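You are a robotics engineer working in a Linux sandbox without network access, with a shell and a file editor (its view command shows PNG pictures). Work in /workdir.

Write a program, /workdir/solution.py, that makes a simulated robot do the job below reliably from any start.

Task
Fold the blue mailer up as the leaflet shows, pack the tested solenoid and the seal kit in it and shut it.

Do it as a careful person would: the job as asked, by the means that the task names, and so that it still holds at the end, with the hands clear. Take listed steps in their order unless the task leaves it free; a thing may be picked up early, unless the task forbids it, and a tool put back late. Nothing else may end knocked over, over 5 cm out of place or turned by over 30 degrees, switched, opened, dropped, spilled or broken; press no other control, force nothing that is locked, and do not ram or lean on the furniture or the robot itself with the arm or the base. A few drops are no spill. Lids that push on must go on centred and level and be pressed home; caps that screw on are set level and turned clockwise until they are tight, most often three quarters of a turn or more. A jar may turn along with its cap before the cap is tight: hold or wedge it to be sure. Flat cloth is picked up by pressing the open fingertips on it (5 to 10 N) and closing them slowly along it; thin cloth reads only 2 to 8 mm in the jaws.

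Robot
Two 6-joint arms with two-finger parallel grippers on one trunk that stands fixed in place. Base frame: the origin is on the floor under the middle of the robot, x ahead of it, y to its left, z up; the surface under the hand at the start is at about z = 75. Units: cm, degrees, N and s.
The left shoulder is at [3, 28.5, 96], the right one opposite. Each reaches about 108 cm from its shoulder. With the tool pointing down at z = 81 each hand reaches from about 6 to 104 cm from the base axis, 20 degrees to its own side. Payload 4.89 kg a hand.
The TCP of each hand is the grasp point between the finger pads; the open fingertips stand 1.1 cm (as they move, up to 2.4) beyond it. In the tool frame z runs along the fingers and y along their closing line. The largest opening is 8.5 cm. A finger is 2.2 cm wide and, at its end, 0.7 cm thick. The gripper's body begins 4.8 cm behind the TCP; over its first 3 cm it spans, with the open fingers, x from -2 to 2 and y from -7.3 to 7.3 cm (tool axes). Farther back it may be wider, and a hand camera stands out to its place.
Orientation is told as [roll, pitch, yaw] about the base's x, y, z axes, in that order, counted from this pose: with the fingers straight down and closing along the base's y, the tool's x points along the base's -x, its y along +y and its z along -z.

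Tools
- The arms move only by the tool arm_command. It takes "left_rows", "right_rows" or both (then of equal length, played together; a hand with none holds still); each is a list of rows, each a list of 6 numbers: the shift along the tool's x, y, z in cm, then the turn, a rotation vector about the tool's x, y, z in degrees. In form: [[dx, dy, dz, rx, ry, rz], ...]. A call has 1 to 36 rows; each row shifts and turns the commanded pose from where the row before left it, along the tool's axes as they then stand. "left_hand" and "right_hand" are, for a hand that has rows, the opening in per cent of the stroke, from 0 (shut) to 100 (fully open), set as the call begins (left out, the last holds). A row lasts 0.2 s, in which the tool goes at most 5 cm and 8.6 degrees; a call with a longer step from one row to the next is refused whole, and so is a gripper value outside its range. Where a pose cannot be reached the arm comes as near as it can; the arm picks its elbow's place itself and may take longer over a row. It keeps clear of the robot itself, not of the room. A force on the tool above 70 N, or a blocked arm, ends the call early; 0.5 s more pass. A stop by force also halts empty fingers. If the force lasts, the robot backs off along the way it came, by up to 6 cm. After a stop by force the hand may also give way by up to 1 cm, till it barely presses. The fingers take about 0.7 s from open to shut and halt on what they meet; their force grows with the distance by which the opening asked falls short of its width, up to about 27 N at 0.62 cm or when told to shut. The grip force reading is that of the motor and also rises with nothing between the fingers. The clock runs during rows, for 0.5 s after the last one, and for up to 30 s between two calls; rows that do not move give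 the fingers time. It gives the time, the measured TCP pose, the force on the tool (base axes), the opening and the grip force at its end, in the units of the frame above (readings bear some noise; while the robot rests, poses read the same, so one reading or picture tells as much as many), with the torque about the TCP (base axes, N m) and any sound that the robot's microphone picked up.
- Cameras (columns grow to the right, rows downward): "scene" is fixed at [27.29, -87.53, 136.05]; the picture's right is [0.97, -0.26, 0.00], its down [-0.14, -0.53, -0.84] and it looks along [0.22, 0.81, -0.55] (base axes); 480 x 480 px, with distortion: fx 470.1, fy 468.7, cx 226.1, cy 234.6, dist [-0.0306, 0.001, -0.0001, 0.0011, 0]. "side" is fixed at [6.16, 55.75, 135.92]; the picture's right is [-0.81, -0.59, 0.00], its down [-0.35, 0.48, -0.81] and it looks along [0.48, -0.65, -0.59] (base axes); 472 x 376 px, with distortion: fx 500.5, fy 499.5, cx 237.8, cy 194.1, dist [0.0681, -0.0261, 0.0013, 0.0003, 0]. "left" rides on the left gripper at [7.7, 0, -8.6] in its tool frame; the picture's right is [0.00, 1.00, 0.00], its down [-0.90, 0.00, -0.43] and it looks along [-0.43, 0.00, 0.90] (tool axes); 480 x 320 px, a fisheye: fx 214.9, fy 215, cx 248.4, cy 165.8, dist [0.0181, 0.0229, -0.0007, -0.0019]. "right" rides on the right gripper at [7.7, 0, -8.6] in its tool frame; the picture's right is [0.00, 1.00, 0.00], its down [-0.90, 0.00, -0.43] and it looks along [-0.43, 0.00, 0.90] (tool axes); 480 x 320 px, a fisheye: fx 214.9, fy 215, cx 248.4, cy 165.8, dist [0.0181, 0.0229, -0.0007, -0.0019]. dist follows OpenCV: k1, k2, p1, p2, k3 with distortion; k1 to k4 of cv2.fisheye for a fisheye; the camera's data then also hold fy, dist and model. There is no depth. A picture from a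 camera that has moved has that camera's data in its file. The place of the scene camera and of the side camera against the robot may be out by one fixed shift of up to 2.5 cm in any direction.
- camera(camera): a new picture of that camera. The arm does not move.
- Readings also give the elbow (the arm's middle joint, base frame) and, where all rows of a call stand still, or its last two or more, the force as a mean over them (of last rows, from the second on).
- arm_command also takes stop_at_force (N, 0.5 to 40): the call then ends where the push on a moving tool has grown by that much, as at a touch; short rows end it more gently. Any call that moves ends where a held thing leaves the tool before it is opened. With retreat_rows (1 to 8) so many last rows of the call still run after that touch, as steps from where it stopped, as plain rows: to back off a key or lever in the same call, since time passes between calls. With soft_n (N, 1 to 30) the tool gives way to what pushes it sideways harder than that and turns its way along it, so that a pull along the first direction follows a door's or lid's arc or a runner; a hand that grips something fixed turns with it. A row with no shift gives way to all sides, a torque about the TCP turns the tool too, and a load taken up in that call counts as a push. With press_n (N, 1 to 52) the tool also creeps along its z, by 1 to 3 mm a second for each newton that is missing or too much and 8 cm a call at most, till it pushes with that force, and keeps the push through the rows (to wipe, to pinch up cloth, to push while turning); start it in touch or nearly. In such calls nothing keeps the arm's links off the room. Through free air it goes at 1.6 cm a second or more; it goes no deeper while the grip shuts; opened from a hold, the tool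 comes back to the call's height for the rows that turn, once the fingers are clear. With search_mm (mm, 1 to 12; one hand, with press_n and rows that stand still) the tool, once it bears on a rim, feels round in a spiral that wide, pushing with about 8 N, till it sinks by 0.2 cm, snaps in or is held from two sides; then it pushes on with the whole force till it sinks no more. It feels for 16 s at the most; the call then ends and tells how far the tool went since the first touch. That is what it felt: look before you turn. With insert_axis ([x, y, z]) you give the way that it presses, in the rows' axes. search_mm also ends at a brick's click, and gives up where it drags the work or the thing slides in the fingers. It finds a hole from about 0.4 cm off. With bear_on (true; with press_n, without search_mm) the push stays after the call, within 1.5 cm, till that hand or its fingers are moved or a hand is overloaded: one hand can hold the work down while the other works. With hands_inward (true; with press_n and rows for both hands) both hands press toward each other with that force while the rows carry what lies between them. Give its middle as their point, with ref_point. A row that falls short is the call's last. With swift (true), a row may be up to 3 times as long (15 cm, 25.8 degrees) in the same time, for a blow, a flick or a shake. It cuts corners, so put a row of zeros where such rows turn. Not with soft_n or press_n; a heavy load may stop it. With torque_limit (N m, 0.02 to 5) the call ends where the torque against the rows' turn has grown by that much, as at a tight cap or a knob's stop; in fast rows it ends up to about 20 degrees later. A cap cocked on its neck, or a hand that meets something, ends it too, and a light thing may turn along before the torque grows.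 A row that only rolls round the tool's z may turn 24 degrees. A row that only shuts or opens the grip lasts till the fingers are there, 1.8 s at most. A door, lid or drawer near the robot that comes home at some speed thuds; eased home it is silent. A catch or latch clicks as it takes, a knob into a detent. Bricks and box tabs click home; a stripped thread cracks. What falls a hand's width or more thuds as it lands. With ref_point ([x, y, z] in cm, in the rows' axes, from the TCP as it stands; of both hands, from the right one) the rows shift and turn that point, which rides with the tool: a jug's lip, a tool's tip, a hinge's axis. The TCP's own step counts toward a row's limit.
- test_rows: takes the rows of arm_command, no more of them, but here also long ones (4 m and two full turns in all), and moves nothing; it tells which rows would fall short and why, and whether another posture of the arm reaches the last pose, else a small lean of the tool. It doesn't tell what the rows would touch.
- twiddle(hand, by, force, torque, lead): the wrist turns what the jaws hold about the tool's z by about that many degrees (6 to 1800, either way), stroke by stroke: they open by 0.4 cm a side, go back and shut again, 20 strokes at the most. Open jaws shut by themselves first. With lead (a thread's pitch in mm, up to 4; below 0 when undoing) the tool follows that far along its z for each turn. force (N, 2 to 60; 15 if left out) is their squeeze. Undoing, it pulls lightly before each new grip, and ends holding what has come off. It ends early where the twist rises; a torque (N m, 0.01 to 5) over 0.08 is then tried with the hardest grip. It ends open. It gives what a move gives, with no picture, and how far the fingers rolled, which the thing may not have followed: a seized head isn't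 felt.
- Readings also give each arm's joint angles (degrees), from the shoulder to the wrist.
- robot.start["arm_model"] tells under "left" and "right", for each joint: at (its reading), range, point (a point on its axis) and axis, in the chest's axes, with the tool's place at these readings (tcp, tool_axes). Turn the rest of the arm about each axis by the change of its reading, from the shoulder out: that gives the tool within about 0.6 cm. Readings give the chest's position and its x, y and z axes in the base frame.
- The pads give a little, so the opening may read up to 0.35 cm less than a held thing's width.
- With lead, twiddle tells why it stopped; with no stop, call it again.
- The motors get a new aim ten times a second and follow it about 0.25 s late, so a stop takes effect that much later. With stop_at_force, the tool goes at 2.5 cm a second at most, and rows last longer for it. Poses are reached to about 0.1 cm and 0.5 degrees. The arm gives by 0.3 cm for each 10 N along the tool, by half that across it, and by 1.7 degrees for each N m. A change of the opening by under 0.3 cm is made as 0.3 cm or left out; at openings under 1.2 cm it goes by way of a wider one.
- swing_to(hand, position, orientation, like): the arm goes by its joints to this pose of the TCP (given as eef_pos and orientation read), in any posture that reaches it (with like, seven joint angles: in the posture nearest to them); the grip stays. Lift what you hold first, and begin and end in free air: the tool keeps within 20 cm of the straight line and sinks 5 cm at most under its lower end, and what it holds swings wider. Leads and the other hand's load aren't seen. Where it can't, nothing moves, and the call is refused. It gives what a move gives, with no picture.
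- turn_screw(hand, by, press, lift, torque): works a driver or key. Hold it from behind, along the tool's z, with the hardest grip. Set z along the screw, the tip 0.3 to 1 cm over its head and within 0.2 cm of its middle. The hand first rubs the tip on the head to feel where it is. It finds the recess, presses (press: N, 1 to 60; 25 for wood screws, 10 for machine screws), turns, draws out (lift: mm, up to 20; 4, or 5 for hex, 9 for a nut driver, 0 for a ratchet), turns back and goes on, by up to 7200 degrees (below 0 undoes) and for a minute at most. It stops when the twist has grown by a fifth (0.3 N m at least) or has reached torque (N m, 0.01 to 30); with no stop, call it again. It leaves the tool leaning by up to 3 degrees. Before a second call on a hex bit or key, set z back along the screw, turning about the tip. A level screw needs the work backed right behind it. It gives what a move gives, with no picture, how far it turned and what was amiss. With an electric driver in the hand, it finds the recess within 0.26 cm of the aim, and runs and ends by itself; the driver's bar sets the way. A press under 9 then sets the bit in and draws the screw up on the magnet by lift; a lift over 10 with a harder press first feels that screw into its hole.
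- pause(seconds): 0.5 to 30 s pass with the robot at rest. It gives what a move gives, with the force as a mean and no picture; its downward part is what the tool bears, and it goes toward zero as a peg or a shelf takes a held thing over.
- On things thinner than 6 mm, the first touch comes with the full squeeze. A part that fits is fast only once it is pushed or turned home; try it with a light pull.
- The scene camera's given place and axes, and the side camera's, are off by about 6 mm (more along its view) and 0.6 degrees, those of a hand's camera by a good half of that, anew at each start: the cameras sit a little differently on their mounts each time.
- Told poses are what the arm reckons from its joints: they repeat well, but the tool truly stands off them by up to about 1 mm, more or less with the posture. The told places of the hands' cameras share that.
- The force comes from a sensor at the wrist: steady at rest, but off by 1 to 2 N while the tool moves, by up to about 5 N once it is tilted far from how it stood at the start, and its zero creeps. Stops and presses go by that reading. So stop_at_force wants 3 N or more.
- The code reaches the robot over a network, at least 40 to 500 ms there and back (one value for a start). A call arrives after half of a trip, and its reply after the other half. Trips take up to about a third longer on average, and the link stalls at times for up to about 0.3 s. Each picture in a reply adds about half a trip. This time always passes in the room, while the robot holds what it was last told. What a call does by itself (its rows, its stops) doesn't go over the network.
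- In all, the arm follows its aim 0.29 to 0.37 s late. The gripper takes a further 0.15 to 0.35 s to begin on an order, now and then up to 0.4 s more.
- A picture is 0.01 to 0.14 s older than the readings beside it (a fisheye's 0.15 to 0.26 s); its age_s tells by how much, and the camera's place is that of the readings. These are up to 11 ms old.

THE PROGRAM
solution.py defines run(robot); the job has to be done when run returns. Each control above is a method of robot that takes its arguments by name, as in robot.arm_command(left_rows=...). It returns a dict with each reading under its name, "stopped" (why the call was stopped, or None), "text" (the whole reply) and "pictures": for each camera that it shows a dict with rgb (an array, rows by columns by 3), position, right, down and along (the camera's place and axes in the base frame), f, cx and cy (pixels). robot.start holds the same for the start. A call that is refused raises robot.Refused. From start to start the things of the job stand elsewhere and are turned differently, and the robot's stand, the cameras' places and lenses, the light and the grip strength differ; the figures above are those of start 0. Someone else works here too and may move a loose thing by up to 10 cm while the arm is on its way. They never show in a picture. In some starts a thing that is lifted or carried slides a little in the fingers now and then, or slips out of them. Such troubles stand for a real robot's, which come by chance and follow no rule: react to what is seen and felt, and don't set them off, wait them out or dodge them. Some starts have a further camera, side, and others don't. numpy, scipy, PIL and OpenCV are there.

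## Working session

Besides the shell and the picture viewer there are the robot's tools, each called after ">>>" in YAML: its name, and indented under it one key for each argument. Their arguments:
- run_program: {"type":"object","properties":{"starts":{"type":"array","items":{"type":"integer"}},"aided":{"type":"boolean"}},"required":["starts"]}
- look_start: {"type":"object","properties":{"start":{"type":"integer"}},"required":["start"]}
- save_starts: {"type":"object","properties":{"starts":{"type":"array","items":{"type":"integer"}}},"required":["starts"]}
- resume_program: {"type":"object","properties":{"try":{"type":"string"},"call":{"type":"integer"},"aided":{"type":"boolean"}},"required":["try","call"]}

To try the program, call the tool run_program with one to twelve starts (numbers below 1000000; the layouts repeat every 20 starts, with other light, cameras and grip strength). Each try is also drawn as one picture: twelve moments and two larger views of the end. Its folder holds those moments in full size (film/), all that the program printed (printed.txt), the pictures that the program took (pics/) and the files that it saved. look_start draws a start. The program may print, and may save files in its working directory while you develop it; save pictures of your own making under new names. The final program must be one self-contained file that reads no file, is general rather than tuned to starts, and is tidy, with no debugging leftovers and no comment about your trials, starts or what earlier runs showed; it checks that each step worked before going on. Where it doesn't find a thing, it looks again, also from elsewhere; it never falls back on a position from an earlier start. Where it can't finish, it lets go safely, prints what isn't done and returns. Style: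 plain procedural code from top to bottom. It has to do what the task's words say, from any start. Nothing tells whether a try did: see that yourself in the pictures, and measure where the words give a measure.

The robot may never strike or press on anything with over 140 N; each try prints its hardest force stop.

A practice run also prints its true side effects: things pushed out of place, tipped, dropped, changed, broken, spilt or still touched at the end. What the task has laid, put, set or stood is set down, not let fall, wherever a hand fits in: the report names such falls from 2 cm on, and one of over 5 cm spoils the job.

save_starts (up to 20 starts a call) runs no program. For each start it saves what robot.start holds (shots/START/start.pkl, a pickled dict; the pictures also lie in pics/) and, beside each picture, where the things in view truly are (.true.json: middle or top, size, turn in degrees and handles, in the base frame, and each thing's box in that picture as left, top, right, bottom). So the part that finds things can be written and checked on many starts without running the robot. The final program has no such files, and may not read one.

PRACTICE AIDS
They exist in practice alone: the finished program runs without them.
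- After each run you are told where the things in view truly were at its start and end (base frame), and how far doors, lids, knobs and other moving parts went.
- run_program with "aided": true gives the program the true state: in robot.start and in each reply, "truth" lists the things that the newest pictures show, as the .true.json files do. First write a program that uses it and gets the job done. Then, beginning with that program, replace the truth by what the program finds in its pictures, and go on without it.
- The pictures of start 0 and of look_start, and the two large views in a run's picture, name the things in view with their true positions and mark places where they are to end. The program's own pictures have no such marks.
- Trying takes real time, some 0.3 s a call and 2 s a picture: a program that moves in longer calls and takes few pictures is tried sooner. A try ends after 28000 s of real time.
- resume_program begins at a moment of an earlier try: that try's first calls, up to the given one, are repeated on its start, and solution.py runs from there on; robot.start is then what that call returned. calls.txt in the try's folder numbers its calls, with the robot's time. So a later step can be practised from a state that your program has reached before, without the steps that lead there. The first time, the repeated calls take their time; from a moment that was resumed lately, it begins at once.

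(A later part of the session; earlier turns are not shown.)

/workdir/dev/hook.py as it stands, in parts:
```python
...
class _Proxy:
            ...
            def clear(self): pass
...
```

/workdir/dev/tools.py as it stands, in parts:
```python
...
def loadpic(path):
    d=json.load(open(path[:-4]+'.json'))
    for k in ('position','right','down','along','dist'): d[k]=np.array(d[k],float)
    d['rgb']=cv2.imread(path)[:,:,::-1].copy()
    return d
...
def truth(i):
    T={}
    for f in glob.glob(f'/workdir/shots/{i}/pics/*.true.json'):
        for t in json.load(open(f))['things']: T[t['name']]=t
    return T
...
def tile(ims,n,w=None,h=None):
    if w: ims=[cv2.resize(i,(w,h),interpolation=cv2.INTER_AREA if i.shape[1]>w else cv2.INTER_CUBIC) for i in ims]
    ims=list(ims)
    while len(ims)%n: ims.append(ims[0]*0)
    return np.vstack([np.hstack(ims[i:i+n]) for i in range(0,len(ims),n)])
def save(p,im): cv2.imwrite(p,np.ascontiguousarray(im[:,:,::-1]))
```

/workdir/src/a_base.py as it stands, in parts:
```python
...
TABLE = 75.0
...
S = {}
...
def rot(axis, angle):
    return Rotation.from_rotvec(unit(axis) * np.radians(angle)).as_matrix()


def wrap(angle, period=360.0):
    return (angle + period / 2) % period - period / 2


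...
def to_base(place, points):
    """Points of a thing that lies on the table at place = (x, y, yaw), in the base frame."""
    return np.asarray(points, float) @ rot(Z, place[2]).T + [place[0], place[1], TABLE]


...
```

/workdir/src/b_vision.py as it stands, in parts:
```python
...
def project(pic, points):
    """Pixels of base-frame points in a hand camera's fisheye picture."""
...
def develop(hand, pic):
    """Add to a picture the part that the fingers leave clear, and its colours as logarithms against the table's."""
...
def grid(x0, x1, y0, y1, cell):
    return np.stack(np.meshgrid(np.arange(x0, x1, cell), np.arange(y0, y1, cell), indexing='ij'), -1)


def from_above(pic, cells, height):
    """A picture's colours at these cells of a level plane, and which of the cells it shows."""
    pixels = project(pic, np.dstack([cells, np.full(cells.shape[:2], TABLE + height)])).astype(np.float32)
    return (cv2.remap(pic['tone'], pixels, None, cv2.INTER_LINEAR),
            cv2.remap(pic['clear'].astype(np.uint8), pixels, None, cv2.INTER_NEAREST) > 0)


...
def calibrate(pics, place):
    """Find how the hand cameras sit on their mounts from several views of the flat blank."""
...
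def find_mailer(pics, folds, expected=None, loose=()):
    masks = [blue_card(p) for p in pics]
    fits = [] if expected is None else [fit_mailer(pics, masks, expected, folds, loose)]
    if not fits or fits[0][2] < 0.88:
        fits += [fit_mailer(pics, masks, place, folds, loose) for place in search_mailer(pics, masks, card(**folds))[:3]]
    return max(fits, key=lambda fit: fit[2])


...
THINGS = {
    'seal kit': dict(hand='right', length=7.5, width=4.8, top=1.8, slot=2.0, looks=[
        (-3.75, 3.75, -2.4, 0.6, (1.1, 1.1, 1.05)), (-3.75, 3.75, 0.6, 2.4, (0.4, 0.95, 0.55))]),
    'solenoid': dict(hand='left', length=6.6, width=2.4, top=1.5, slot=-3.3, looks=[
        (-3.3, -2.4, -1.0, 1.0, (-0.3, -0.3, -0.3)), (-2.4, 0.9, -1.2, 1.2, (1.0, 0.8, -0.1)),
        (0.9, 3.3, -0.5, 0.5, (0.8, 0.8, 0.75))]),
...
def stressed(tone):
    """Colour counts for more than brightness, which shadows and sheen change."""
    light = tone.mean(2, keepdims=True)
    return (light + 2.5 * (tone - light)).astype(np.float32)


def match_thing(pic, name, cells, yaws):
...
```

```bash
cd /workdir; cat dev/tools.py dev/t1.py dev/t3.py dev/x.sh dev/x.py; grep -n "def " dev/lib.py; grep -h "@@ s[eo]" runs/05*/log.txt | awk '{print}' | sort | uniq | head -80 | cut -c1-60 | paste - - -
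```

```text
import json, glob, pickle, numpy as np, cv2
def loadpic(path):
    d=json.load(open(path[:-4]+'.json'))
    for k in ('position','right','down','along','dist'): d[k]=np.array(d[k],float)
    d['rgb']=cv2.imread(path)[:,:,::-1].copy()
    return d
def project(pic,P):
    P=np.asarray(P,float); sh=P.shape[:-1]; P=P.reshape(-1,3)-pic['position']
    x,y,z=P@pic['right'],P@pic['down'],P@pic['along']
    k=pic['dist']
    if pic['model']=='fisheye':
        r=np.hypot(x,y)+1e-9; th=np.arctan2(r,z); t2=th*th
        td=th*(1+t2*(k[0]+t2*(k[1]+t2*(k[2]+t2*k[3]))))
        u,v=td*x/r,td*y/r
    else:
        z=np.maximum(z,1e-3); a,b=x/z,y/z; r2=a*a+b*b; g=1+r2*(k[0]+r2*(k[1]+r2*k[4]))
        u=a*g+2*k[2]*a*b+k[3]*(r2+2*a*a); v=b*g+k[2]*(r2+2*b*b)+2*k[3]*a*b
    return np.stack([pic['f']*u+pic['cx'],pic['fy']*v+pic['cy']],-1).reshape(*sh,2)
def rays(pic,uv):
    uv=np.asarray(uv,float).reshape(-1,1,2)
    K=np.array([[pic['f'],0,pic['cx']],[0,pic['fy'],pic['cy']],[0,0,1]])
    n=(cv2.fisheye.undistortPoints(uv,K,pic['dist']) if pic['model']=='fisheye' else cv2.undistortPoints(uv,K,pic['dist'])).reshape(-1,2)
    d=n[:,:1]*pic['right']+n[:,1:]*pic['down']+pic['along']
    return d/np.linalg.norm(d,axis=1,keepdims=True)
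def onplane(pic,uv,z):
    d=rays(pic,uv); return pic['position']+d*((z-pic['position'][2])/d[:,2:])
def truth(i):
    T={}
    for f in glob.glob(f'/workdir/shots/{i}/pics/*.true.json'):
        for t in json.load(open(f))['things']: T[t['name']]=t
    return T
def start(i): return pickle.load(open(f'/workdir/shots/{i}/start.pkl','rb'))
def ortho(pic,x0,x1,y0,y1,res,z=75):
    X,Y=np.meshgrid(np.arange(x1,x0,-res),np.arange(y1,y0,-res),indexing='ij')
    uv=project(pic,np.stack([X,Y,X*0+z],-1)).astype(np.float32)
    return cv2.remap(pic['rgb'],uv[...,0],uv[...,1],cv2.INTER_CUBIC)
def tile(ims,n,w=None,h=None):
    if w: ims=[cv2.resize(i,(w,h),interpolation=cv2.INTER_AREA if i.shape[1]>w else cv2.INTER_CUBIC) for i in ims]
    ims=list(ims)
    while len(ims)%n: ims.append(ims[0]*0)
    return np.vstack([np.hstack(ims[i:i+n]) for i in range(0,len(ims),n)])
def save(p,im): cv2.imwrite(p,np.ascontiguousarray(im[:,:,::-1]))
import sys,time; sys.path.insert(0,'/workdir/dev')
from tools import loadpic, truth, glob, tile, save
exec(open('/workdir/src/a_base.py').read()+open('/workdir/src/b_vision.py').read())
np.set_printoptions(precision=2,suppress=True)
def tp(t,d=0): return np.array([*t['centre'][:2],t['yaw']+d])
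def err(a,b): e=a-b; e[2]=wrap(e[2]); return e
for s in (21,22,23,26,29,30,35,37,38,39):
    S.clear(); T=truth(s%20)
    pics=[develop('left' if 'left' in f else 'right',loadpic(f)) for f in sorted(glob.glob(f'/workdir/runs/039_start{s}/pics/00[1-9]*.png'))]
    t=time.time(); p,_,q=find_mailer(pics,{}); t1=time.time()-t
    out=f'{s} box {err(p,tp(T["blue mailer"]))} {q:.2f} {t1:.1f}s'
    t=time.time(); pics,p=calibrate(pics,p); out+=f' cal {err(p,tp(T["blue mailer"]))} {time.time()-t:.1f}s'
    for n,k,d in (('seal kit','seal kit',0),('solenoid','tested solenoid',90)):
        t=time.time(); sc,pl=find_thing(pics,n); out+=f' | {n[:3]} {sc:.2f} {err(pl,tp(T[k],d))} {time.time()-t:.1f}s'
    print(out); print('     ',S['left','mount'],S['right','mount'])
import sys,time,pickle; sys.path.insert(0,'/workdir/dev')
from tools import loadpic, truth, glob, tile, save
exec(''.join(open(f'/workdir/src/{n}.py').read() for n in ('a_base','b_vision','c_motion','d_table')))
run,pk=sys.argv[1:3]
S.update(pickle.load(open(f'/workdir/runs/{run}/S_{pk}.pkl','rb')))
ims=[]
for n in sys.argv[3:]:
    f=glob.glob(f'/workdir/runs/{run}/pics/{n}_*.png')[0]
    p=develop('left' if 'left' in f else 'right',loadpic(f))
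    im=cv2.resize(p['rgb'],None,fx=1.5,fy=1.5,interpolation=cv2.INTER_CUBIC)
    for m,c in ((blue_card(p),(255,255,0)),(silhouette(p,S['box'],card(**S['folds'])),(255,0,0))):
        m=cv2.resize(m.astype(np.uint8),None,fx=1.5,fy=1.5,interpolation=cv2.INTER_NEAREST)
        cv2.drawContours(im,cv2.findContours(m,cv2.RETR_LIST,cv2.CHAIN_APPROX_NONE)[0],-1,c,1)
    ims.append(im[::-1,::-1][100:])
save('/workdir/v/a.png',tile(ims,2))
#!/bin/bash
# dev/x.sh RUN PKLCALL CALL  (experiment in dev/x.py, function x)
cd /workdir; dev/m.sh $1 $2 0 1
cat dev/x.py >> solution.py
cat >> solution.py <<P

def _x():
    _L['n'] = $3; S['aim'] = {h: measured(h) for h in HANDS}; x()
JOB = [('x', _wrapped('x', _x))]
P
python3 -m py_compile solution.py
def x():
    _L['both']=1
    shift('left',[0,0,0],rest=2)
    log(S['last']['left_joint angles'],S['last']['right_joint angles'])
    press('left',V,17)
    log(S['last']['text'][:900])
9:def unit(v):
13:def rot(axis, deg):
16:def pose(hand):
21:def rows_between(a, b, n):
30:def steps_for(a, b, step, turn):
34:def plan(paths, step=4.0, turn=8.0, rest=0):
47:def begin(robot):
54:def sync(hand):
60:def send(rows, **kw):
86:def move(paths, step=4.0, turn=8.0, rest=0, grip=None, **kw):
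106:def still(hand, n=3, grip=None, **kw):
110:def frame(z, y):
114:def at(point, R, off=(0, 0, 2.4)):
119:def where(hand, off=(0, 0, 2.4)):
123:def force(hand):
127:def things(r):
132:def true_box(r):
136:def short(n): return ''.join(w[0] for w in n.split()).upper() if n != 'lid' else 'LID'
138:def show(tag, hands=HANDS, cam=None):
162:def log(*a):
165:def touch_table(hand, point, R, off):
  @@ seal kit 0.80 [ 62.45 -29.7    0.  ]	  @@ seal kit 0.82 [ 40.5 -40.2 -38. ]	  @@ seal kit 0.83 [ 33.  -45.1  66. ]
  @@ seal kit 0.83 [ 40.45 -23.8   38.  ]	  @@ seal kit 0.85 [ 73.5 -15.7 168. ]	  @@ seal kit 0.85 [ 73.55 -15.65 168.  ]
  @@ seal kit 0.87 [ 40.5 -23.9  38. ]	  @@ seal kit 0.87 [ 40.6 -40.  -38. ]	  @@ seal kit 0.87 [ 63.8  -27.65  26.  ]
  @@ seal kit 0.88 [ 47.1 -20.1 156. ]	  @@ seal kit 0.88 [ 57.95 -51.9    0.  ]	  @@ seal kit 0.89 [ 46.3  -27.05  48.  ]
  @@ seal kit 0.89 [ 46.35 -27.25  48.  ]	  @@ seal kit 0.89 [ 52.9 -21.1  94. ]	  @@ seal kit 0.89 [ 53.25 -21.    94.  ]
  @@ seal kit 0.89 [ 53.25 -21.15  94.  ]	  @@ seal kit 0.90 [  62.6   -25.05 -180.  ]	  @@ seal kit 0.90 [ 47.15 -20.05 156.  ]
  @@ seal kit 0.90 [ 54.55 -19.7  130.  ]	  @@ seal kit 0.92 [ 54.75 -19.8  130.  ]	  @@ solenoid 0.66 [  62.3    34.55 -174.  ]
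  @@ solenoid 0.66 [ 47.4   35.25 -38.  ]	  @@ solenoid 0.67 [43.9 19.8 78. ]	  @@ solenoid 0.68 [  49.9   39.5 -110. ]
  @@ solenoid 0.68 [ 46.1  -54.45 -90.  ]	  @@ solenoid 0.70 [  38.85   20.6  -110.  ]	  @@ solenoid 0.70 [ 46.9   35.55 -38.  ]
  @@ solenoid 0.71 [62.3 39.1 -2. ]	  @@ solenoid 0.72 [  38.9   20.9 -110. ]	  @@ solenoid 0.72 [42.65 29.3  30.  ]
  @@ solenoid 0.72 [52.75 24.1  46.  ]	  @@ solenoid 0.72 [52.75 24.1  48.  ]	  @@ solenoid 0.74 [43.95 20.35 82.  ]
  @@ solenoid 0.74 [53.6  23.25 -8.  ]	  @@ solenoid 0.75 [62.6 33.6 -2. ]	  @@ solenoid 0.75 [68.6  18.95 -2.  ]
  @@ solenoid 0.76 [  49.95   40.6  -110.  ]	  @@ solenoid 0.76 [42.85 29.65 28.  ]	  @@ solenoid 0.78 [53.4 23.3 -8. ]
  @@ solenoid 0.79 [  61.95   34.6  -174.  ]	  @@ solenoid 0.79 [52.7 24.2 46. ]	  @@ solenoid 0.79 [52.7 24.3 46. ]
```

```bash
cd /workdir; cat > dev/t4.py <<'E'
import sys,time; sys.path.insert(0,'/workdir/dev')
from tools import loadpic, truth, glob, tile, save
exec(open('/workdir/src/a_base.py').read()+open('/workdir/src/b_vision.py').read())
np.set_printoptions(precision=2,suppress=True)
ims=[]
runs=[(f'039_start{s}',s) for s in (21,22,23,26,29,30)]+[(f'052_start{s}',s) for s in (6,1,16)]
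for r,s in runs:
    S.clear(); T=truth(s%20)
    pics=[develop('left' if 'left' in f else 'right',loadpic(f)) for f in sorted(glob.glob(f'/workdir/runs/{r}/pics/00[1-9]*.png')+glob.glob(f'/workdir/runs/{r}/pics/01[0-1]*.png'))][:6]
    t=T['tested solenoid']; pl=[*t['centre'][:2],t['yaw']+90]
    row=[]
    for p in pics:
        g=grid(-5,5,-3.5,3.5,0.08)
        P=to_base(pl,np.dstack([g,np.full(g.shape[:2],1.5)]))
        px=project(p,P).astype(np.float32)
        im=cv2.remap(p['rgb'],px,None,cv2.INTER_CUBIC)
        sc=match_thing(p,'solenoid',grid(pl[0]-6.5,pl[0]+6.5,pl[1]-6.5,pl[1]+6.5,0.15),pl[2]+np.arange(-10,11,2))[0]
        cv2.putText(im,'%.2f'%sc,(2,12),0,0.4,(255,0,0))
        row.append(im)
    ims+=row
save('v/a.png',tile(ims,12))
E
python3 dev/t4.py; ls runs/052_start6/pics | head -20
```

```text
000_left.json
000_left.png
000_right.json
000_right.png
000_scene.json
000_scene.png
000_side.json
000_side.png
004_left.json
004_left.png
005_right.json
005_right.png
008_left.json
008_left.png
009_right.json
009_right.png
012_left.json
012_left.png
013_right.json
013_right.png
```

View /workdir/v/a.png

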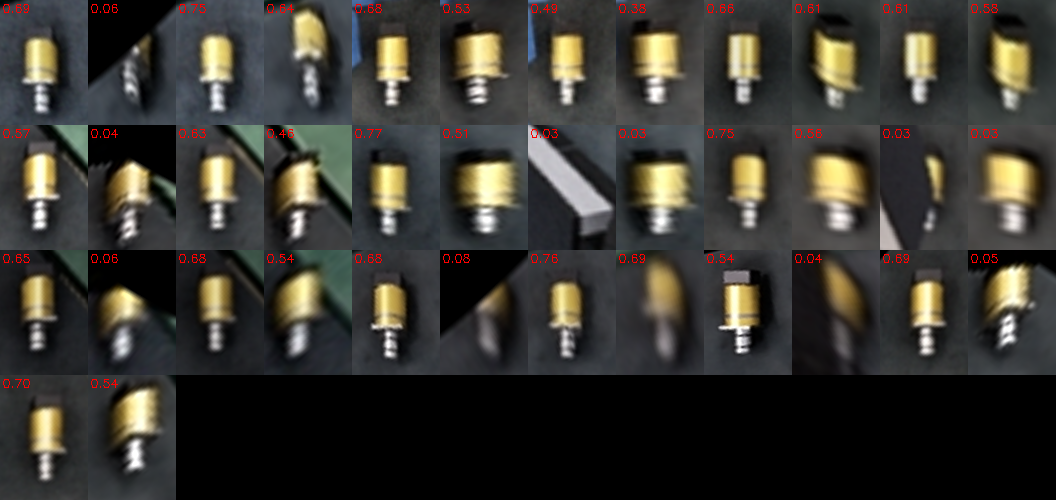

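```bash
cd /workdir; cat > dev/t5.py <<'E'
import sys,time,pickle; sys.path.insert(0,'/workdir/dev')
from tools import loadpic, truth, glob, tile, save
exec(open('/workdir/src/a_base.py').read()+open('/workdir/src/b_vision.py').read())
np.set_printoptions(precision=2,suppress=True,linewidth=200)
runs=[(f'039_start{s}',s) for s in (21,22,23,26,29,30,35,37,38,39)]+[(f'052_start{s}',s) for s in (6,1,16,3,10,11)]
data=[]
for r,s in runs:
    S.clear(); T=truth(s%20)
    fs=sorted(glob.glob(f'/workdir/runs/{r}/pics/0*.png')); fs=[f for f in fs if '000_' not in f][:6]
    pics=[develop('left' if 'left' in f else 'right',loadpic(f)) for f in fs]
    p,_,q=find_mailer(pics,{}); pics,p=calibrate(pics,p)
    data.append((s,T,pics,p))
pickle.dump(data,open('/tmp/surv.pkl','wb'))
for name,key,d in (('solenoid','tested solenoid',90),('seal kit','seal kit',0)):
    acc=[]
    for s,T,pics,p in data:
        t=T[key]; pl=[*t['centre'][:2],t['yaw']+d]
        for pic in pics:
            v=pic['position']-[*pl[:2],75]
            if np.degrees(np.arctan2(np.hypot(*v[:2]),v[2]))>40: continue
            sc,pl2=match_thing(pic,name,grid(pl[0]-6.5,pl[0]+6.5,pl[1]-6.5,pl[1]+6.5,0.15),pl[2]+np.arange(-10,11,2))
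            if sc<0.5: continue
            g=grid(-4.5,4.6,-3,3.1,0.5 if name!='solenoid' else 0.3)
            px=project(pic,to_base(pl2,np.dstack([g,np.full(g.shape[:2],THINGS[name]['top'])]))).astype(np.float32)
            acc.append(cv2.remap(pic['tone'],px,None,cv2.INTER_LINEAR))
    m=np.median(acc,0); print(name,len(acc))
    mid=m.shape[1]//2
    for i in range(m.shape[0]): print('%.1f'%g[i,0,0],' '.join('%4.1f/%4.1f/%4.1f'%tuple(m[i,j]) for j in (range(mid-6,mid+1) if name=='solenoid' else range(0,13,2))))
E
python3 dev/t5.py
```

```text
solenoid 31
-4.5 -0.1/-0.1/-0.1 -0.1/-0.1/-0.1 -0.1/-0.1/-0.2 -0.1/-0.1/-0.1 -0.1/-0.1/-0.2 -0.1/-0.2/-0.2 -0.2/-0.2/-0.2
-4.2 -0.1/-0.1/-0.2 -0.1/-0.1/-0.2 -0.1/-0.1/-0.2 -0.1/-0.2/-0.2 -0.2/-0.2/-0.2 -0.2/-0.2/-0.2 -0.2/-0.2/-0.2
-3.9 -0.1/-0.1/-0.2 -0.1/-0.2/-0.2 -0.1/-0.2/-0.2 -0.2/-0.2/-0.2 -0.2/-0.2/-0.2 -0.2/-0.3/-0.3 -0.2/-0.3/-0.3
-3.6 -0.1/-0.2/-0.2 -0.2/-0.2/-0.2 -0.2/-0.2/-0.2 -0.2/-0.2/-0.3 -0.2/-0.2/-0.2 -0.2/-0.3/-0.3 -0.2/-0.3/-0.3
-3.3 -0.2/-0.2/-0.2 -0.2/-0.3/-0.3 -0.2/-0.3/-0.3 -0.2/-0.2/-0.2 -0.0/-0.1/-0.1 -0.0/-0.1/-0.1 -0.1/-0.1/-0.1
-3.0 -0.2/-0.3/-0.3 -0.2/-0.3/-0.3 -0.3/-0.4/-0.4 -0.2/-0.3/-0.3  0.0/-0.0/-0.1  0.0/-0.1/-0.1  0.0/-0.1/-0.1
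-2.7 -0.3/-0.3/-0.3 -0.3/-0.4/-0.4 -0.4/-0.5/-0.5 -0.2/-0.3/-0.5  0.1/-0.0/-0.1  0.1/-0.0/-0.1  0.1/ 0.0/-0.2
-2.4 -0.3/-0.4/-0.4 -0.4/-0.4/-0.5 -0.2/-0.4/-0.6  0.1/-0.0/-0.4  0.4/ 0.2/-0.1  0.6/ 0.5/ 0.0  0.7/ 0.5/ 0.1
-2.1 -0.4/-0.4/-0.5 -0.3/-0.4/-0.6  0.2/-0.1/-0.5  0.7/ 0.5/-0.0  1.0/ 0.9/ 0.4  1.1/ 1.0/ 0.6  1.1/ 1.0/ 0.5
-1.8 -0.5/-0.5/-0.5 -0.2/-0.4/-0.6  0.4/ 0.2/-0.4  0.9/ 0.7/ 0.1  1.2/ 1.1/ 0.5  1.3/ 1.1/ 0.7  1.3/ 1.1/ 0.7
-1.5 -0.5/-0.5/-0.5 -0.2/-0.4/-0.7  0.5/ 0.3/-0.4  1.0/ 0.8/ 0.2  1.3/ 1.1/ 0.6  1.3/ 1.2/ 0.7  1.3/ 1.2/ 0.7
-1.2 -0.5/-0.5/-0.6 -0.2/-0.4/-0.7  0.5/ 0.3/-0.4  1.0/ 0.8/ 0.2  1.3/ 1.1/ 0.5  1.3/ 1.2/ 0.7  1.3/ 1.2/ 0.7
-0.9 -0.5/-0.5/-0.5 -0.2/-0.4/-0.8  0.5/ 0.3/-0.4  1.0/ 0.8/ 0.2  1.3/ 1.1/ 0.5  1.3/ 1.2/ 0.7  1.3/ 1.2/ 0.7
-0.6 -0.5/-0.5/-0.6 -0.2/-0.4/-0.8  0.5/ 0.3/-0.4  1.0/ 0.8/ 0.2  1.3/ 1.1/ 0.6  1.3/ 1.2/ 0.7  1.3/ 1.2/ 0.7
-0.3 -0.5/-0.6/-0.6 -0.2/-0.4/-0.8  0.5/ 0.3/-0.3  1.0/ 0.8/ 0.2  1.3/ 1.1/ 0.6  1.3/ 1.2/ 0.8  1.3/ 1.1/ 0.7
-0.0 -0.5/-0.5/-0.6 -0.3/-0.4/-0.7  0.4/ 0.2/-0.3  0.9/ 0.7/ 0.2  1.2/ 1.1/ 0.7  1.3/ 1.2/ 0.8  1.3/ 1.2/ 0.8
0.3 -0.5/-0.5/-0.6 -0.3/-0.5/-0.7  0.3/ 0.1/-0.3  0.8/ 0.7/ 0.2  1.2/ 1.0/ 0.6  1.3/ 1.1/ 0.9  1.3/ 1.1/ 0.8
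0.6 -0.5/-0.5/-0.5 -0.3/-0.4/-0.6  0.4/ 0.2/-0.2  0.9/ 0.7/ 0.3  1.2/ 1.1/ 0.7  1.3/ 1.2/ 0.9  1.3/ 1.1/ 0.8
0.9 -0.4/-0.5/-0.5 -0.2/-0.4/-0.5  0.4/ 0.3/ 0.1  0.9/ 0.8/ 0.4  1.1/ 1.0/ 0.7  1.2/ 1.1/ 0.8  1.3/ 1.1/ 0.8
1.2 -0.4/-0.4/-0.4 -0.3/-0.4/-0.5  0.2/ 0.1/-0.0  0.5/ 0.4/ 0.3  0.7/ 0.6/ 0.4  1.0/ 0.9/ 0.7  1.1/ 1.0/ 0.8
1.5 -0.4/-0.4/-0.4 -0.4/-0.5/-0.5 -0.4/-0.4/-0.5 -0.3/-0.4/-0.5  0.3/ 0.2/ 0.1  0.9/ 0.8/ 0.7  1.1/ 1.0/ 0.9
1.8 -0.4/-0.4/-0.4 -0.5/-0.5/-0.5 -0.6/-0.6/-0.6 -0.6/-0.6/-0.7  0.0/-0.0/-0.1  0.8/ 0.7/ 0.7  1.0/ 0.9/ 0.9
2.1 -0.4/-0.4/-0.4 -0.5/-0.5/-0.5 -0.5/-0.5/-0.5 -0.5/-0.6/-0.6  0.1/ 0.0/-0.0  1.0/ 0.9/ 0.8  1.1/ 1.1/ 1.0
2.4 -0.3/-0.3/-0.3 -0.4/-0.4/-0.4 -0.4/-0.4/-0.4 -0.4/-0.4/-0.5  0.2/ 0.1/ 0.1  1.0/ 0.9/ 0.8  1.2/ 1.1/ 1.0
2.7 -0.2/-0.3/-0.3 -0.3/-0.3/-0.3 -0.4/-0.4/-0.4 -0.4/-0.4/-0.4  0.1/ 0.1/ 0.0  0.8/ 0.8/ 0.7  1.1/ 1.0/ 0.9
3.0 -0.2/-0.2/-0.2 -0.2/-0.2/-0.2 -0.3/-0.3/-0.3 -0.3/-0.4/-0.4  0.1/ 0.1/ 0.0  0.8/ 0.7/ 0.7  1.0/ 1.0/ 0.9
3.3 -0.2/-0.2/-0.2 -0.2/-0.2/-0.2 -0.3/-0.3/-0.3 -0.3/-0.3/-0.3  0.0/-0.0/-0.1  0.4/ 0.4/ 0.4  0.6/ 0.6/ 0.5
3.6 -0.1/-0.1/-0.1 -0.2/-0.2/-0.2 -0.2/-0.2/-0.2 -0.3/-0.3/-0.3 -0.2/-0.3/-0.2 -0.1/-0.1/-0.1 -0.1/-0.1/-0.1
3.9 -0.1/-0.1/-0.1 -0.1/-0.1/-0.1 -0.2/-0.2/-0.2 -0.2/-0.2/-0.2 -0.3/-0.2/-0.2 -0.3/-0.3/-0.3 -0.3/-0.3/-0.2
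4.2 -0.1/-0.1/-0.1 -0.1/-0.1/-0.1 -0.1/-0.1/-0.1 -0.1/-0.1/-0.1 -0.2/-0.2/-0.2 -0.2/-0.2/-0.2 -0.2/-0.2/-0.2
4.5 -0.1/-0.0/-0.0 -0.1/-0.1/-0.1 -0.1/-0.1/-0.1 -0.1/-0.1/-0.1 -0.1/-0.1/-0.1 -0.1/-0.1/-0.1 -0.2/-0.2/-0.2
seal kit 27
-4.5  0.0/ 0.0/ 0.0 -0.0/-0.0/-0.0 -0.1/-0.1/-0.1 -0.2/-0.2/-0.2 -0.1/-0.1/-0.1 -0.1/-0.1/-0.1  0.0/ 0.0/ 0.0
-4.0 -0.0/ 0.0/ 0.0  0.3/ 0.3/ 0.2  0.2/ 0.1/ 0.1  0.2/ 0.2/ 0.2 -0.1/ 0.0/-0.1 -0.1/ 0.1/-0.1 -0.1/-0.1/-0.1
-3.5 -0.0/-0.0/-0.0  1.0/ 1.0/ 0.9  1.1/ 1.0/ 0.9  1.0/ 1.0/ 0.9  0.5/ 0.7/ 0.5  0.4/ 0.7/ 0.5 -0.1/-0.1/-0.1
-3.0 -0.1/-0.1/-0.1  1.1/ 1.0/ 0.9  1.1/ 1.0/ 0.9  1.0/ 1.0/ 0.9  0.6/ 0.9/ 0.7  0.7/ 0.9/ 0.7 -0.2/-0.1/-0.1
-2.5 -0.2/-0.2/-0.2  1.1/ 1.0/ 0.9  1.1/ 1.0/ 0.9  1.0/ 1.0/ 0.9  0.7/ 0.9/ 0.7  0.7/ 0.9/ 0.7 -0.2/-0.1/-0.1
-2.0 -0.2/-0.3/-0.3  1.1/ 1.0/ 0.9  1.0/ 1.0/ 0.9  1.0/ 1.0/ 0.9  0.7/ 0.9/ 0.7  0.7/ 0.9/ 0.8 -0.3/-0.2/-0.2
-1.5 -0.3/-0.3/-0.3  1.1/ 1.0/ 0.9  1.1/ 1.0/ 0.9  1.0/ 1.0/ 0.9  0.7/ 0.9/ 0.7  0.6/ 0.9/ 0.7 -0.4/-0.3/-0.3
-1.0 -0.3/-0.4/-0.4  1.1/ 1.0/ 0.9  1.0/ 1.0/ 0.9  1.1/ 1.0/ 0.9  0.6/ 0.8/ 0.6  0.7/ 0.9/ 0.7 -0.4/-0.3/-0.4
-0.5 -0.4/-0.4/-0.4  1.1/ 1.0/ 0.9  1.0/ 1.0/ 0.9  1.0/ 1.0/ 0.9  0.6/ 0.8/ 0.6  0.6/ 0.8/ 0.6 -0.4/-0.4/-0.4
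0.0 -0.4/-0.4/-0.4  1.1/ 1.0/ 0.9  1.0/ 0.9/ 0.9  1.0/ 1.0/ 0.9  0.7/ 0.9/ 0.7  0.6/ 0.9/ 0.6 -0.4/-0.4/-0.4
0.5 -0.3/-0.3/-0.4  1.0/ 1.0/ 0.9  0.9/ 0.9/ 0.8  1.0/ 1.0/ 0.9  0.6/ 0.8/ 0.6  0.4/ 0.8/ 0.5 -0.4/-0.4/-0.4
1.0 -0.4/-0.4/-0.4  1.1/ 1.0/ 0.9  1.1/ 1.0/ 0.9  1.0/ 1.0/ 0.9  0.6/ 0.8/ 0.6  0.6/ 0.9/ 0.7 -0.4/-0.4/-0.4
1.5 -0.3/-0.3/-0.4  1.1/ 1.0/ 0.9  1.0/ 1.0/ 0.9  1.0/ 1.0/ 0.9  0.6/ 0.8/ 0.7  0.7/ 0.9/ 0.7 -0.3/-0.3/-0.3
2.0 -0.3/-0.3/-0.4  1.1/ 1.0/ 0.9  1.1/ 1.0/ 0.9  1.0/ 1.0/ 0.9  0.7/ 0.8/ 0.7  0.7/ 0.9/ 0.7 -0.3/-0.3/-0.3
2.5 -0.3/-0.3/-0.3  1.1/ 1.0/ 0.9  1.0/ 1.0/ 0.9  1.0/ 1.0/ 0.9  0.6/ 0.8/ 0.6  0.8/ 0.9/ 0.7 -0.3/-0.3/-0.3
3.0 -0.3/-0.3/-0.3  1.1/ 1.0/ 0.9  1.0/ 1.0/ 0.9  1.0/ 1.0/ 0.9  0.5/ 0.8/ 0.6  0.7/ 0.9/ 0.7 -0.3/-0.3/-0.3
3.5 -0.2/-0.2/-0.2  1.0/ 0.9/ 0.9  1.0/ 0.9/ 0.9  1.0/ 0.9/ 0.9  0.4/ 0.7/ 0.4  0.3/ 0.7/ 0.4 -0.3/-0.2/-0.2
4.0 -0.2/-0.1/-0.2  0.1/ 0.1/ 0.0  0.1/ 0.0/-0.0  0.0/ 0.0/-0.1 -0.4/-0.1/-0.4 -0.3/-0.0/-0.2 -0.2/-0.2/-0.2
4.5 -0.1/-0.1/-0.1 -0.2/-0.2/-0.2 -0.4/-0.4/-0.3 -0.4/-0.4/-0.4 -0.4/-0.4/-0.4 -0.3/-0.2/-0.3 -0.1/-0.1/-0.1
```

```bash
cd /workdir; cat > dev/t6.py <<'E'
import sys,time,pickle; sys.path.insert(0,'/workdir/dev')
exec(open('/workdir/src/a_base.py').read()+open('/workdir/src/b_vision.py').read())
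np.set_printoptions(precision=2,suppress=True,linewidth=200)
data=pickle.load(open('/tmp/surv.pkl','rb'))
THINGS['seal kit']['looks']=[(-4.4,4.4,-3.2,3.2,(-0.3,-0.3,-0.3)),(-3.75, 3.75, -2.4, 0.6, (1.05, 1.0, 0.9)), (-3.75, 3.75, 0.6, 2.4, (0.6, 0.88, 0.65))]
THINGS['solenoid']['looks']=[(-3.6,3.4,-2,2,(-0.4,-0.4,-0.45)),(-3.3, -2.4, -0.9, 0.9, (0,0,-0.1)), (-2.4, 1.2, -1.2, 1.2, (1.2, 1.03, 0.45)),(1.2, 3.3, -0.55, 0.55, (1.05, 1.0, 0.9))]
def likeness(name, yaw, cell):
    thing = THINGS[name]
    half = cell * round((np.hypot(thing['length'], thing['width']) / 2 + 1) / cell)
    along, across = (grid(-half, half + cell / 2, -half, half + cell / 2, cell) @ rot(Z, yaw)[:2, :2]).transpose(2, 0, 1)
    image = np.zeros((*along.shape, 3), np.float32)
    for a, b, c, d, colour in thing['looks']:
        inside = np.minimum.reduce([along - a, b - along, across - c, d - across])
        image += np.clip(inside / 0.5 + 0.5, 0, 1)[..., None] * (np.float32(colour) - image)
    return image, ((abs(along) < thing['length']/2+M) & (abs(across) < thing['width']/2+M)).astype(np.float32)
def match_thing(pic, name, cells, yaws, hide=None):
    cell = cells[1, 0, 0] - cells[0, 0, 0]
    tone, shown = from_above(pic, cells, THINGS[name]['top'])
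    shown &= np.linalg.norm(cells - pic['position'][:2], axis=2) < 1.3 * (pic['position'][2] - TABLE)
    if hide is not None: shown &= np.linalg.norm(cells-hide,axis=2)>5
    tone[~shown | (tone[..., 2] - tone[..., 0] > 0.35) & (tone[..., 2] > tone[..., 1])] = 0
    tone = stressed(tone)
    best = (0.0, np.zeros(3))
    for yaw in yaws:
        image, mask = likeness(name, yaw, cell)
        image = stressed(image) * mask[..., None]
        own = (image ** 2).sum()
        seen = cv2.matchTemplate((tone ** 2).sum(2), mask, cv2.TM_CCORR)
        scores = 2 * cv2.matchTemplate(tone, image, cv2.TM_CCORR) / (own + seen)
        _, score, _, (col, row) = cv2.minMaxLoc(scores)
        if score > best[0]:
            best = (score, np.array([*cells[row + len(image) // 2, col + len(image) // 2], wrap(yaw)]))
    return best
def ft(pic,name,hide=None):
    _, (x, y, yaw) = match_thing(pic, name, grid(20,92,-60,60, 0.4), range(0, 360, 12),hide)
    return match_thing(pic, name, grid(x - 6.5, x + 6.5, y - 6.5, y + 6.5, 0.15), yaw + np.arange(-10, 11, 2),hide)
for M in (1.2,):
  for s,T,pics,p in data:
    out=f'{s}'
    for name,key,d in (('solenoid','tested solenoid',90),('seal kit','seal kit',0)):
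        t=T[key]; pl=np.array([*t['centre'][:2],t['yaw']+d]); t0=time.time()
        a=max((ft(q,name) for q in pics),key=lambda b:b[0]); t0=time.time()-t0
        b=max((ft(q,name,pl[:2]) for q in pics),key=lambda b:b[0])
        e=a[1]-pl; e[2]=wrap(e[2])
        out+=f' | {a[0]:.2f} {e} false {b[0]:.2f} {b[1][:2].round()} {t0:.1f}s'
    print(out)
E
python3 dev/t6.py
```

```text
21 | 0.92 [0.25 0.5  0.  ] false 0.65 [40. -9.] 1.7s | 0.95 [-0.1 -0.5  0. ] false 0.79 [ 79. -47.] 1.5s
22 | 0.78 [ 0.15 -0.25 -1.  ] false 0.54 [ 36. -54.] 1.6s | 0.94 [-0.35 -0.2   0.  ] false 0.81 [ 77. -13.] 1.3s
23 | 0.89 [ 0.1  0.2 -1. ] false 0.52 [45. 24.] 1.4s | 0.91 [ 0.1 -0.1  0. ] false 0.70 [ 78. -24.] 1.4s
26 | 0.86 [-0.25 -0.   -1.  ] false 0.54 [35. 35.] 1.6s | 0.91 [-0.25 -0.4  -1.  ] false 0.74 [ 74. -51.] 1.6s
29 | 0.87 [ 0.45  0.1  -1.  ] false 0.55 [ 46. -49.] 1.5s | 0.95 [ 0.05 -0.05 -1.  ] false 0.72 [ 74. -46.] 1.5s
30 | 0.86 [-0.15  0.2   0.  ] false 0.58 [45.  9.] 1.3s | 0.92 [ 0.05 -0.15  0.  ] false 0.67 [49. 45.] 1.5s
35 | 0.90 [-0.25 -0.2  -1.  ] false 0.54 [45. 18.] 1.5s | 0.88 [-0.05 -0.85 -1.  ] false 0.70 [50. 31.] 1.6s
37 | 0.87 [-0.35  0.2  -1.  ] false 0.56 [74. -4.] 1.5s | 0.89 [-0.45 -0.9   0.  ] false 0.74 [ 78. -37.] 1.4s
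38 | 0.84 [-0.05  0.7  -3.  ] false 0.57 [45. 25.] 1.4s | 0.95 [-0.15  0.15  0.  ] false 0.69 [43. 50.] 1.4s
39 | 0.84 [ 0.8   0.25 -2.  ] false 0.56 [ 41. -37.] 1.4s | 0.88 [0.4  0.25 1.  ] false 0.76 [77. 12.] 1.6s
6 | 0.84 [-0.1   0.25 -1.  ] false 0.57 [85.  1.] 2.3s | 0.90 [ 0.15 -0.15  1.  ] false 0.74 [ 74. -51.] 2.0s
1 | 0.91 [-0.15  0.4   2.  ] false 0.63 [40. -9.] 2.4s | 0.96 [0.15 0.15 0.  ] false 0.84 [ 78. -45.] 2.0s
16 | 0.90 [-0.1   0.15 -2.  ] false 0.56 [ 46. -55.] 2.1s | 0.94 [-0.05 -0.05  0.  ] false 0.75 [85.  1.] 2.0s
3 | 0.91 [-0.05  0.3  -1.  ] false 0.56 [45.  4.] 2.4s | 0.93 [-0.3 -0.1  0. ] false 0.68 [45.  4.] 2.3s
10 | 0.87 [-0.3  0.2  0. ] false 0.60 [45.  9.] 1.8s | 0.93 [ 0.2  -0.15  0.  ] false 0.71 [33.  4.] 2.2s
11 | 0.88 [ 0.1  -0.25  1.  ] false 0.54 [ 36. -55.] 2.3s | 0.94 [ 0.2  -0.35 -1.  ] false 0.77 [ 78. -51.] 2.4s
```

```bash
cd /workdir; python3 - <<'P'
s=open('dev/t6.py').read()
s=s.replace("""        image = stressed(image) * mask[..., None]
""","""        image = stressed(image)
        image = (image - image[mask > 0].mean()) * mask[..., None]
""").replace("seen = cv2.matchTemplate((tone ** 2).sum(2), mask, cv2.TM_CCORR)","seen = cv2.matchTemplate((tone ** 2).sum(2), mask, cv2.TM_CCORR) - cv2.matchTemplate(tone.sum(2), mask, cv2.TM_CCORR) ** 2 / (3 * mask.sum())")
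open('dev/t6.py','w').write(s)
P
python3 dev/t6.py
```

```text
21 | 0.92 [0.25 0.5  0.  ] false 0.64 [40. -9.] 1.6s | 0.93 [-0.1 -0.5  0. ] false 0.70 [ 79. -47.] 1.7s
22 | 0.90 [-0.   -0.25 -1.  ] false 0.55 [74. 18.] 1.6s | 0.91 [-0.35 -0.2   0.  ] false 0.72 [ 77. -14.] 1.7s
23 | 0.89 [ 0.1  0.2 -1. ] false 0.54 [ 52. -20.] 1.6s | 0.89 [ 0.1 -0.1  0. ] false 0.53 [53. 26.] 1.5s
26 | 0.86 [-0.25 -0.   -1.  ] false 0.54 [ 46. -55.] 1.5s | 0.91 [-0.25 -0.4  -1.  ] false 0.55 [ 75. -50.] 1.5s
29 | 0.90 [ 0.4  0.1 -1. ] false 0.56 [ 46. -49.] 1.6s | 0.92 [ 0.05 -0.05 -1.  ] false 0.58 [ 76. -44.] 1.4s
30 | 0.90 [-0.15  0.2   0.  ] false 0.60 [45.  9.] 1.6s | 0.89 [ 0.05 -0.15  0.  ] false 0.55 [46. 10.] 1.6s
35 | 0.92 [-0.25 -0.2  -1.  ] false 0.60 [45. 24.] 1.8s | 0.83 [-0.05 -0.85 -1.  ] false 0.57 [53. 21.] 1.6s
37 | 0.90 [-0.35  0.2   1.  ] false 0.57 [ 72. -29.] 1.6s | 0.84 [-0.45 -0.9   0.  ] false 0.60 [78.  4.] 1.7s
38 | 0.87 [-0.05  0.7  -3.  ] false 0.57 [45.  8.] 1.7s | 0.93 [-0.15  0.15  0.  ] false 0.52 [49. 50.] 1.6s
39 | 0.87 [ 0.8   0.25 -2.  ] false 0.64 [ 41. -37.] 1.5s | 0.86 [ 0.4  0.1 -1. ] false 0.71 [77. 12.] 1.4s
6 | 0.86 [-0.1   0.25 -1.  ] false 0.57 [ 46. -55.] 2.1s | 0.86 [ 0.15 -0.15  1.  ] false 0.62 [34. 14.] 2.2s
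1 | 0.92 [-0.15  0.4   2.  ] false 0.62 [40. -9.] 2.1s | 0.94 [0.15 0.15 0.  ] false 0.75 [ 78. -45.] 2.4s
16 | 0.90 [-0.1   0.15 -2.  ] false 0.55 [ 46. -55.] 2.6s | 0.93 [-0.05 -0.05  0.  ] false 0.66 [85. -0.] 2.5s
3 | 0.91 [-0.05  0.3  -1.  ] false 0.56 [45. 29.] 2.4s | 0.90 [-0.3 -0.1  0. ] false 0.53 [45.  4.] 2.3s
10 | 0.91 [-0.3  0.2  0. ] false 0.60 [45.  9.] 2.2s | 0.91 [ 0.2  -0.15  0.  ] false 0.57 [33.  4.] 2.3s
11 | 0.89 [ 0.1  -0.25  1.  ] false 0.56 [ 43. -22.] 2.3s | 0.91 [ 0.2  -0.35 -1.  ] false 0.62 [77. 23.] 2.4s
```

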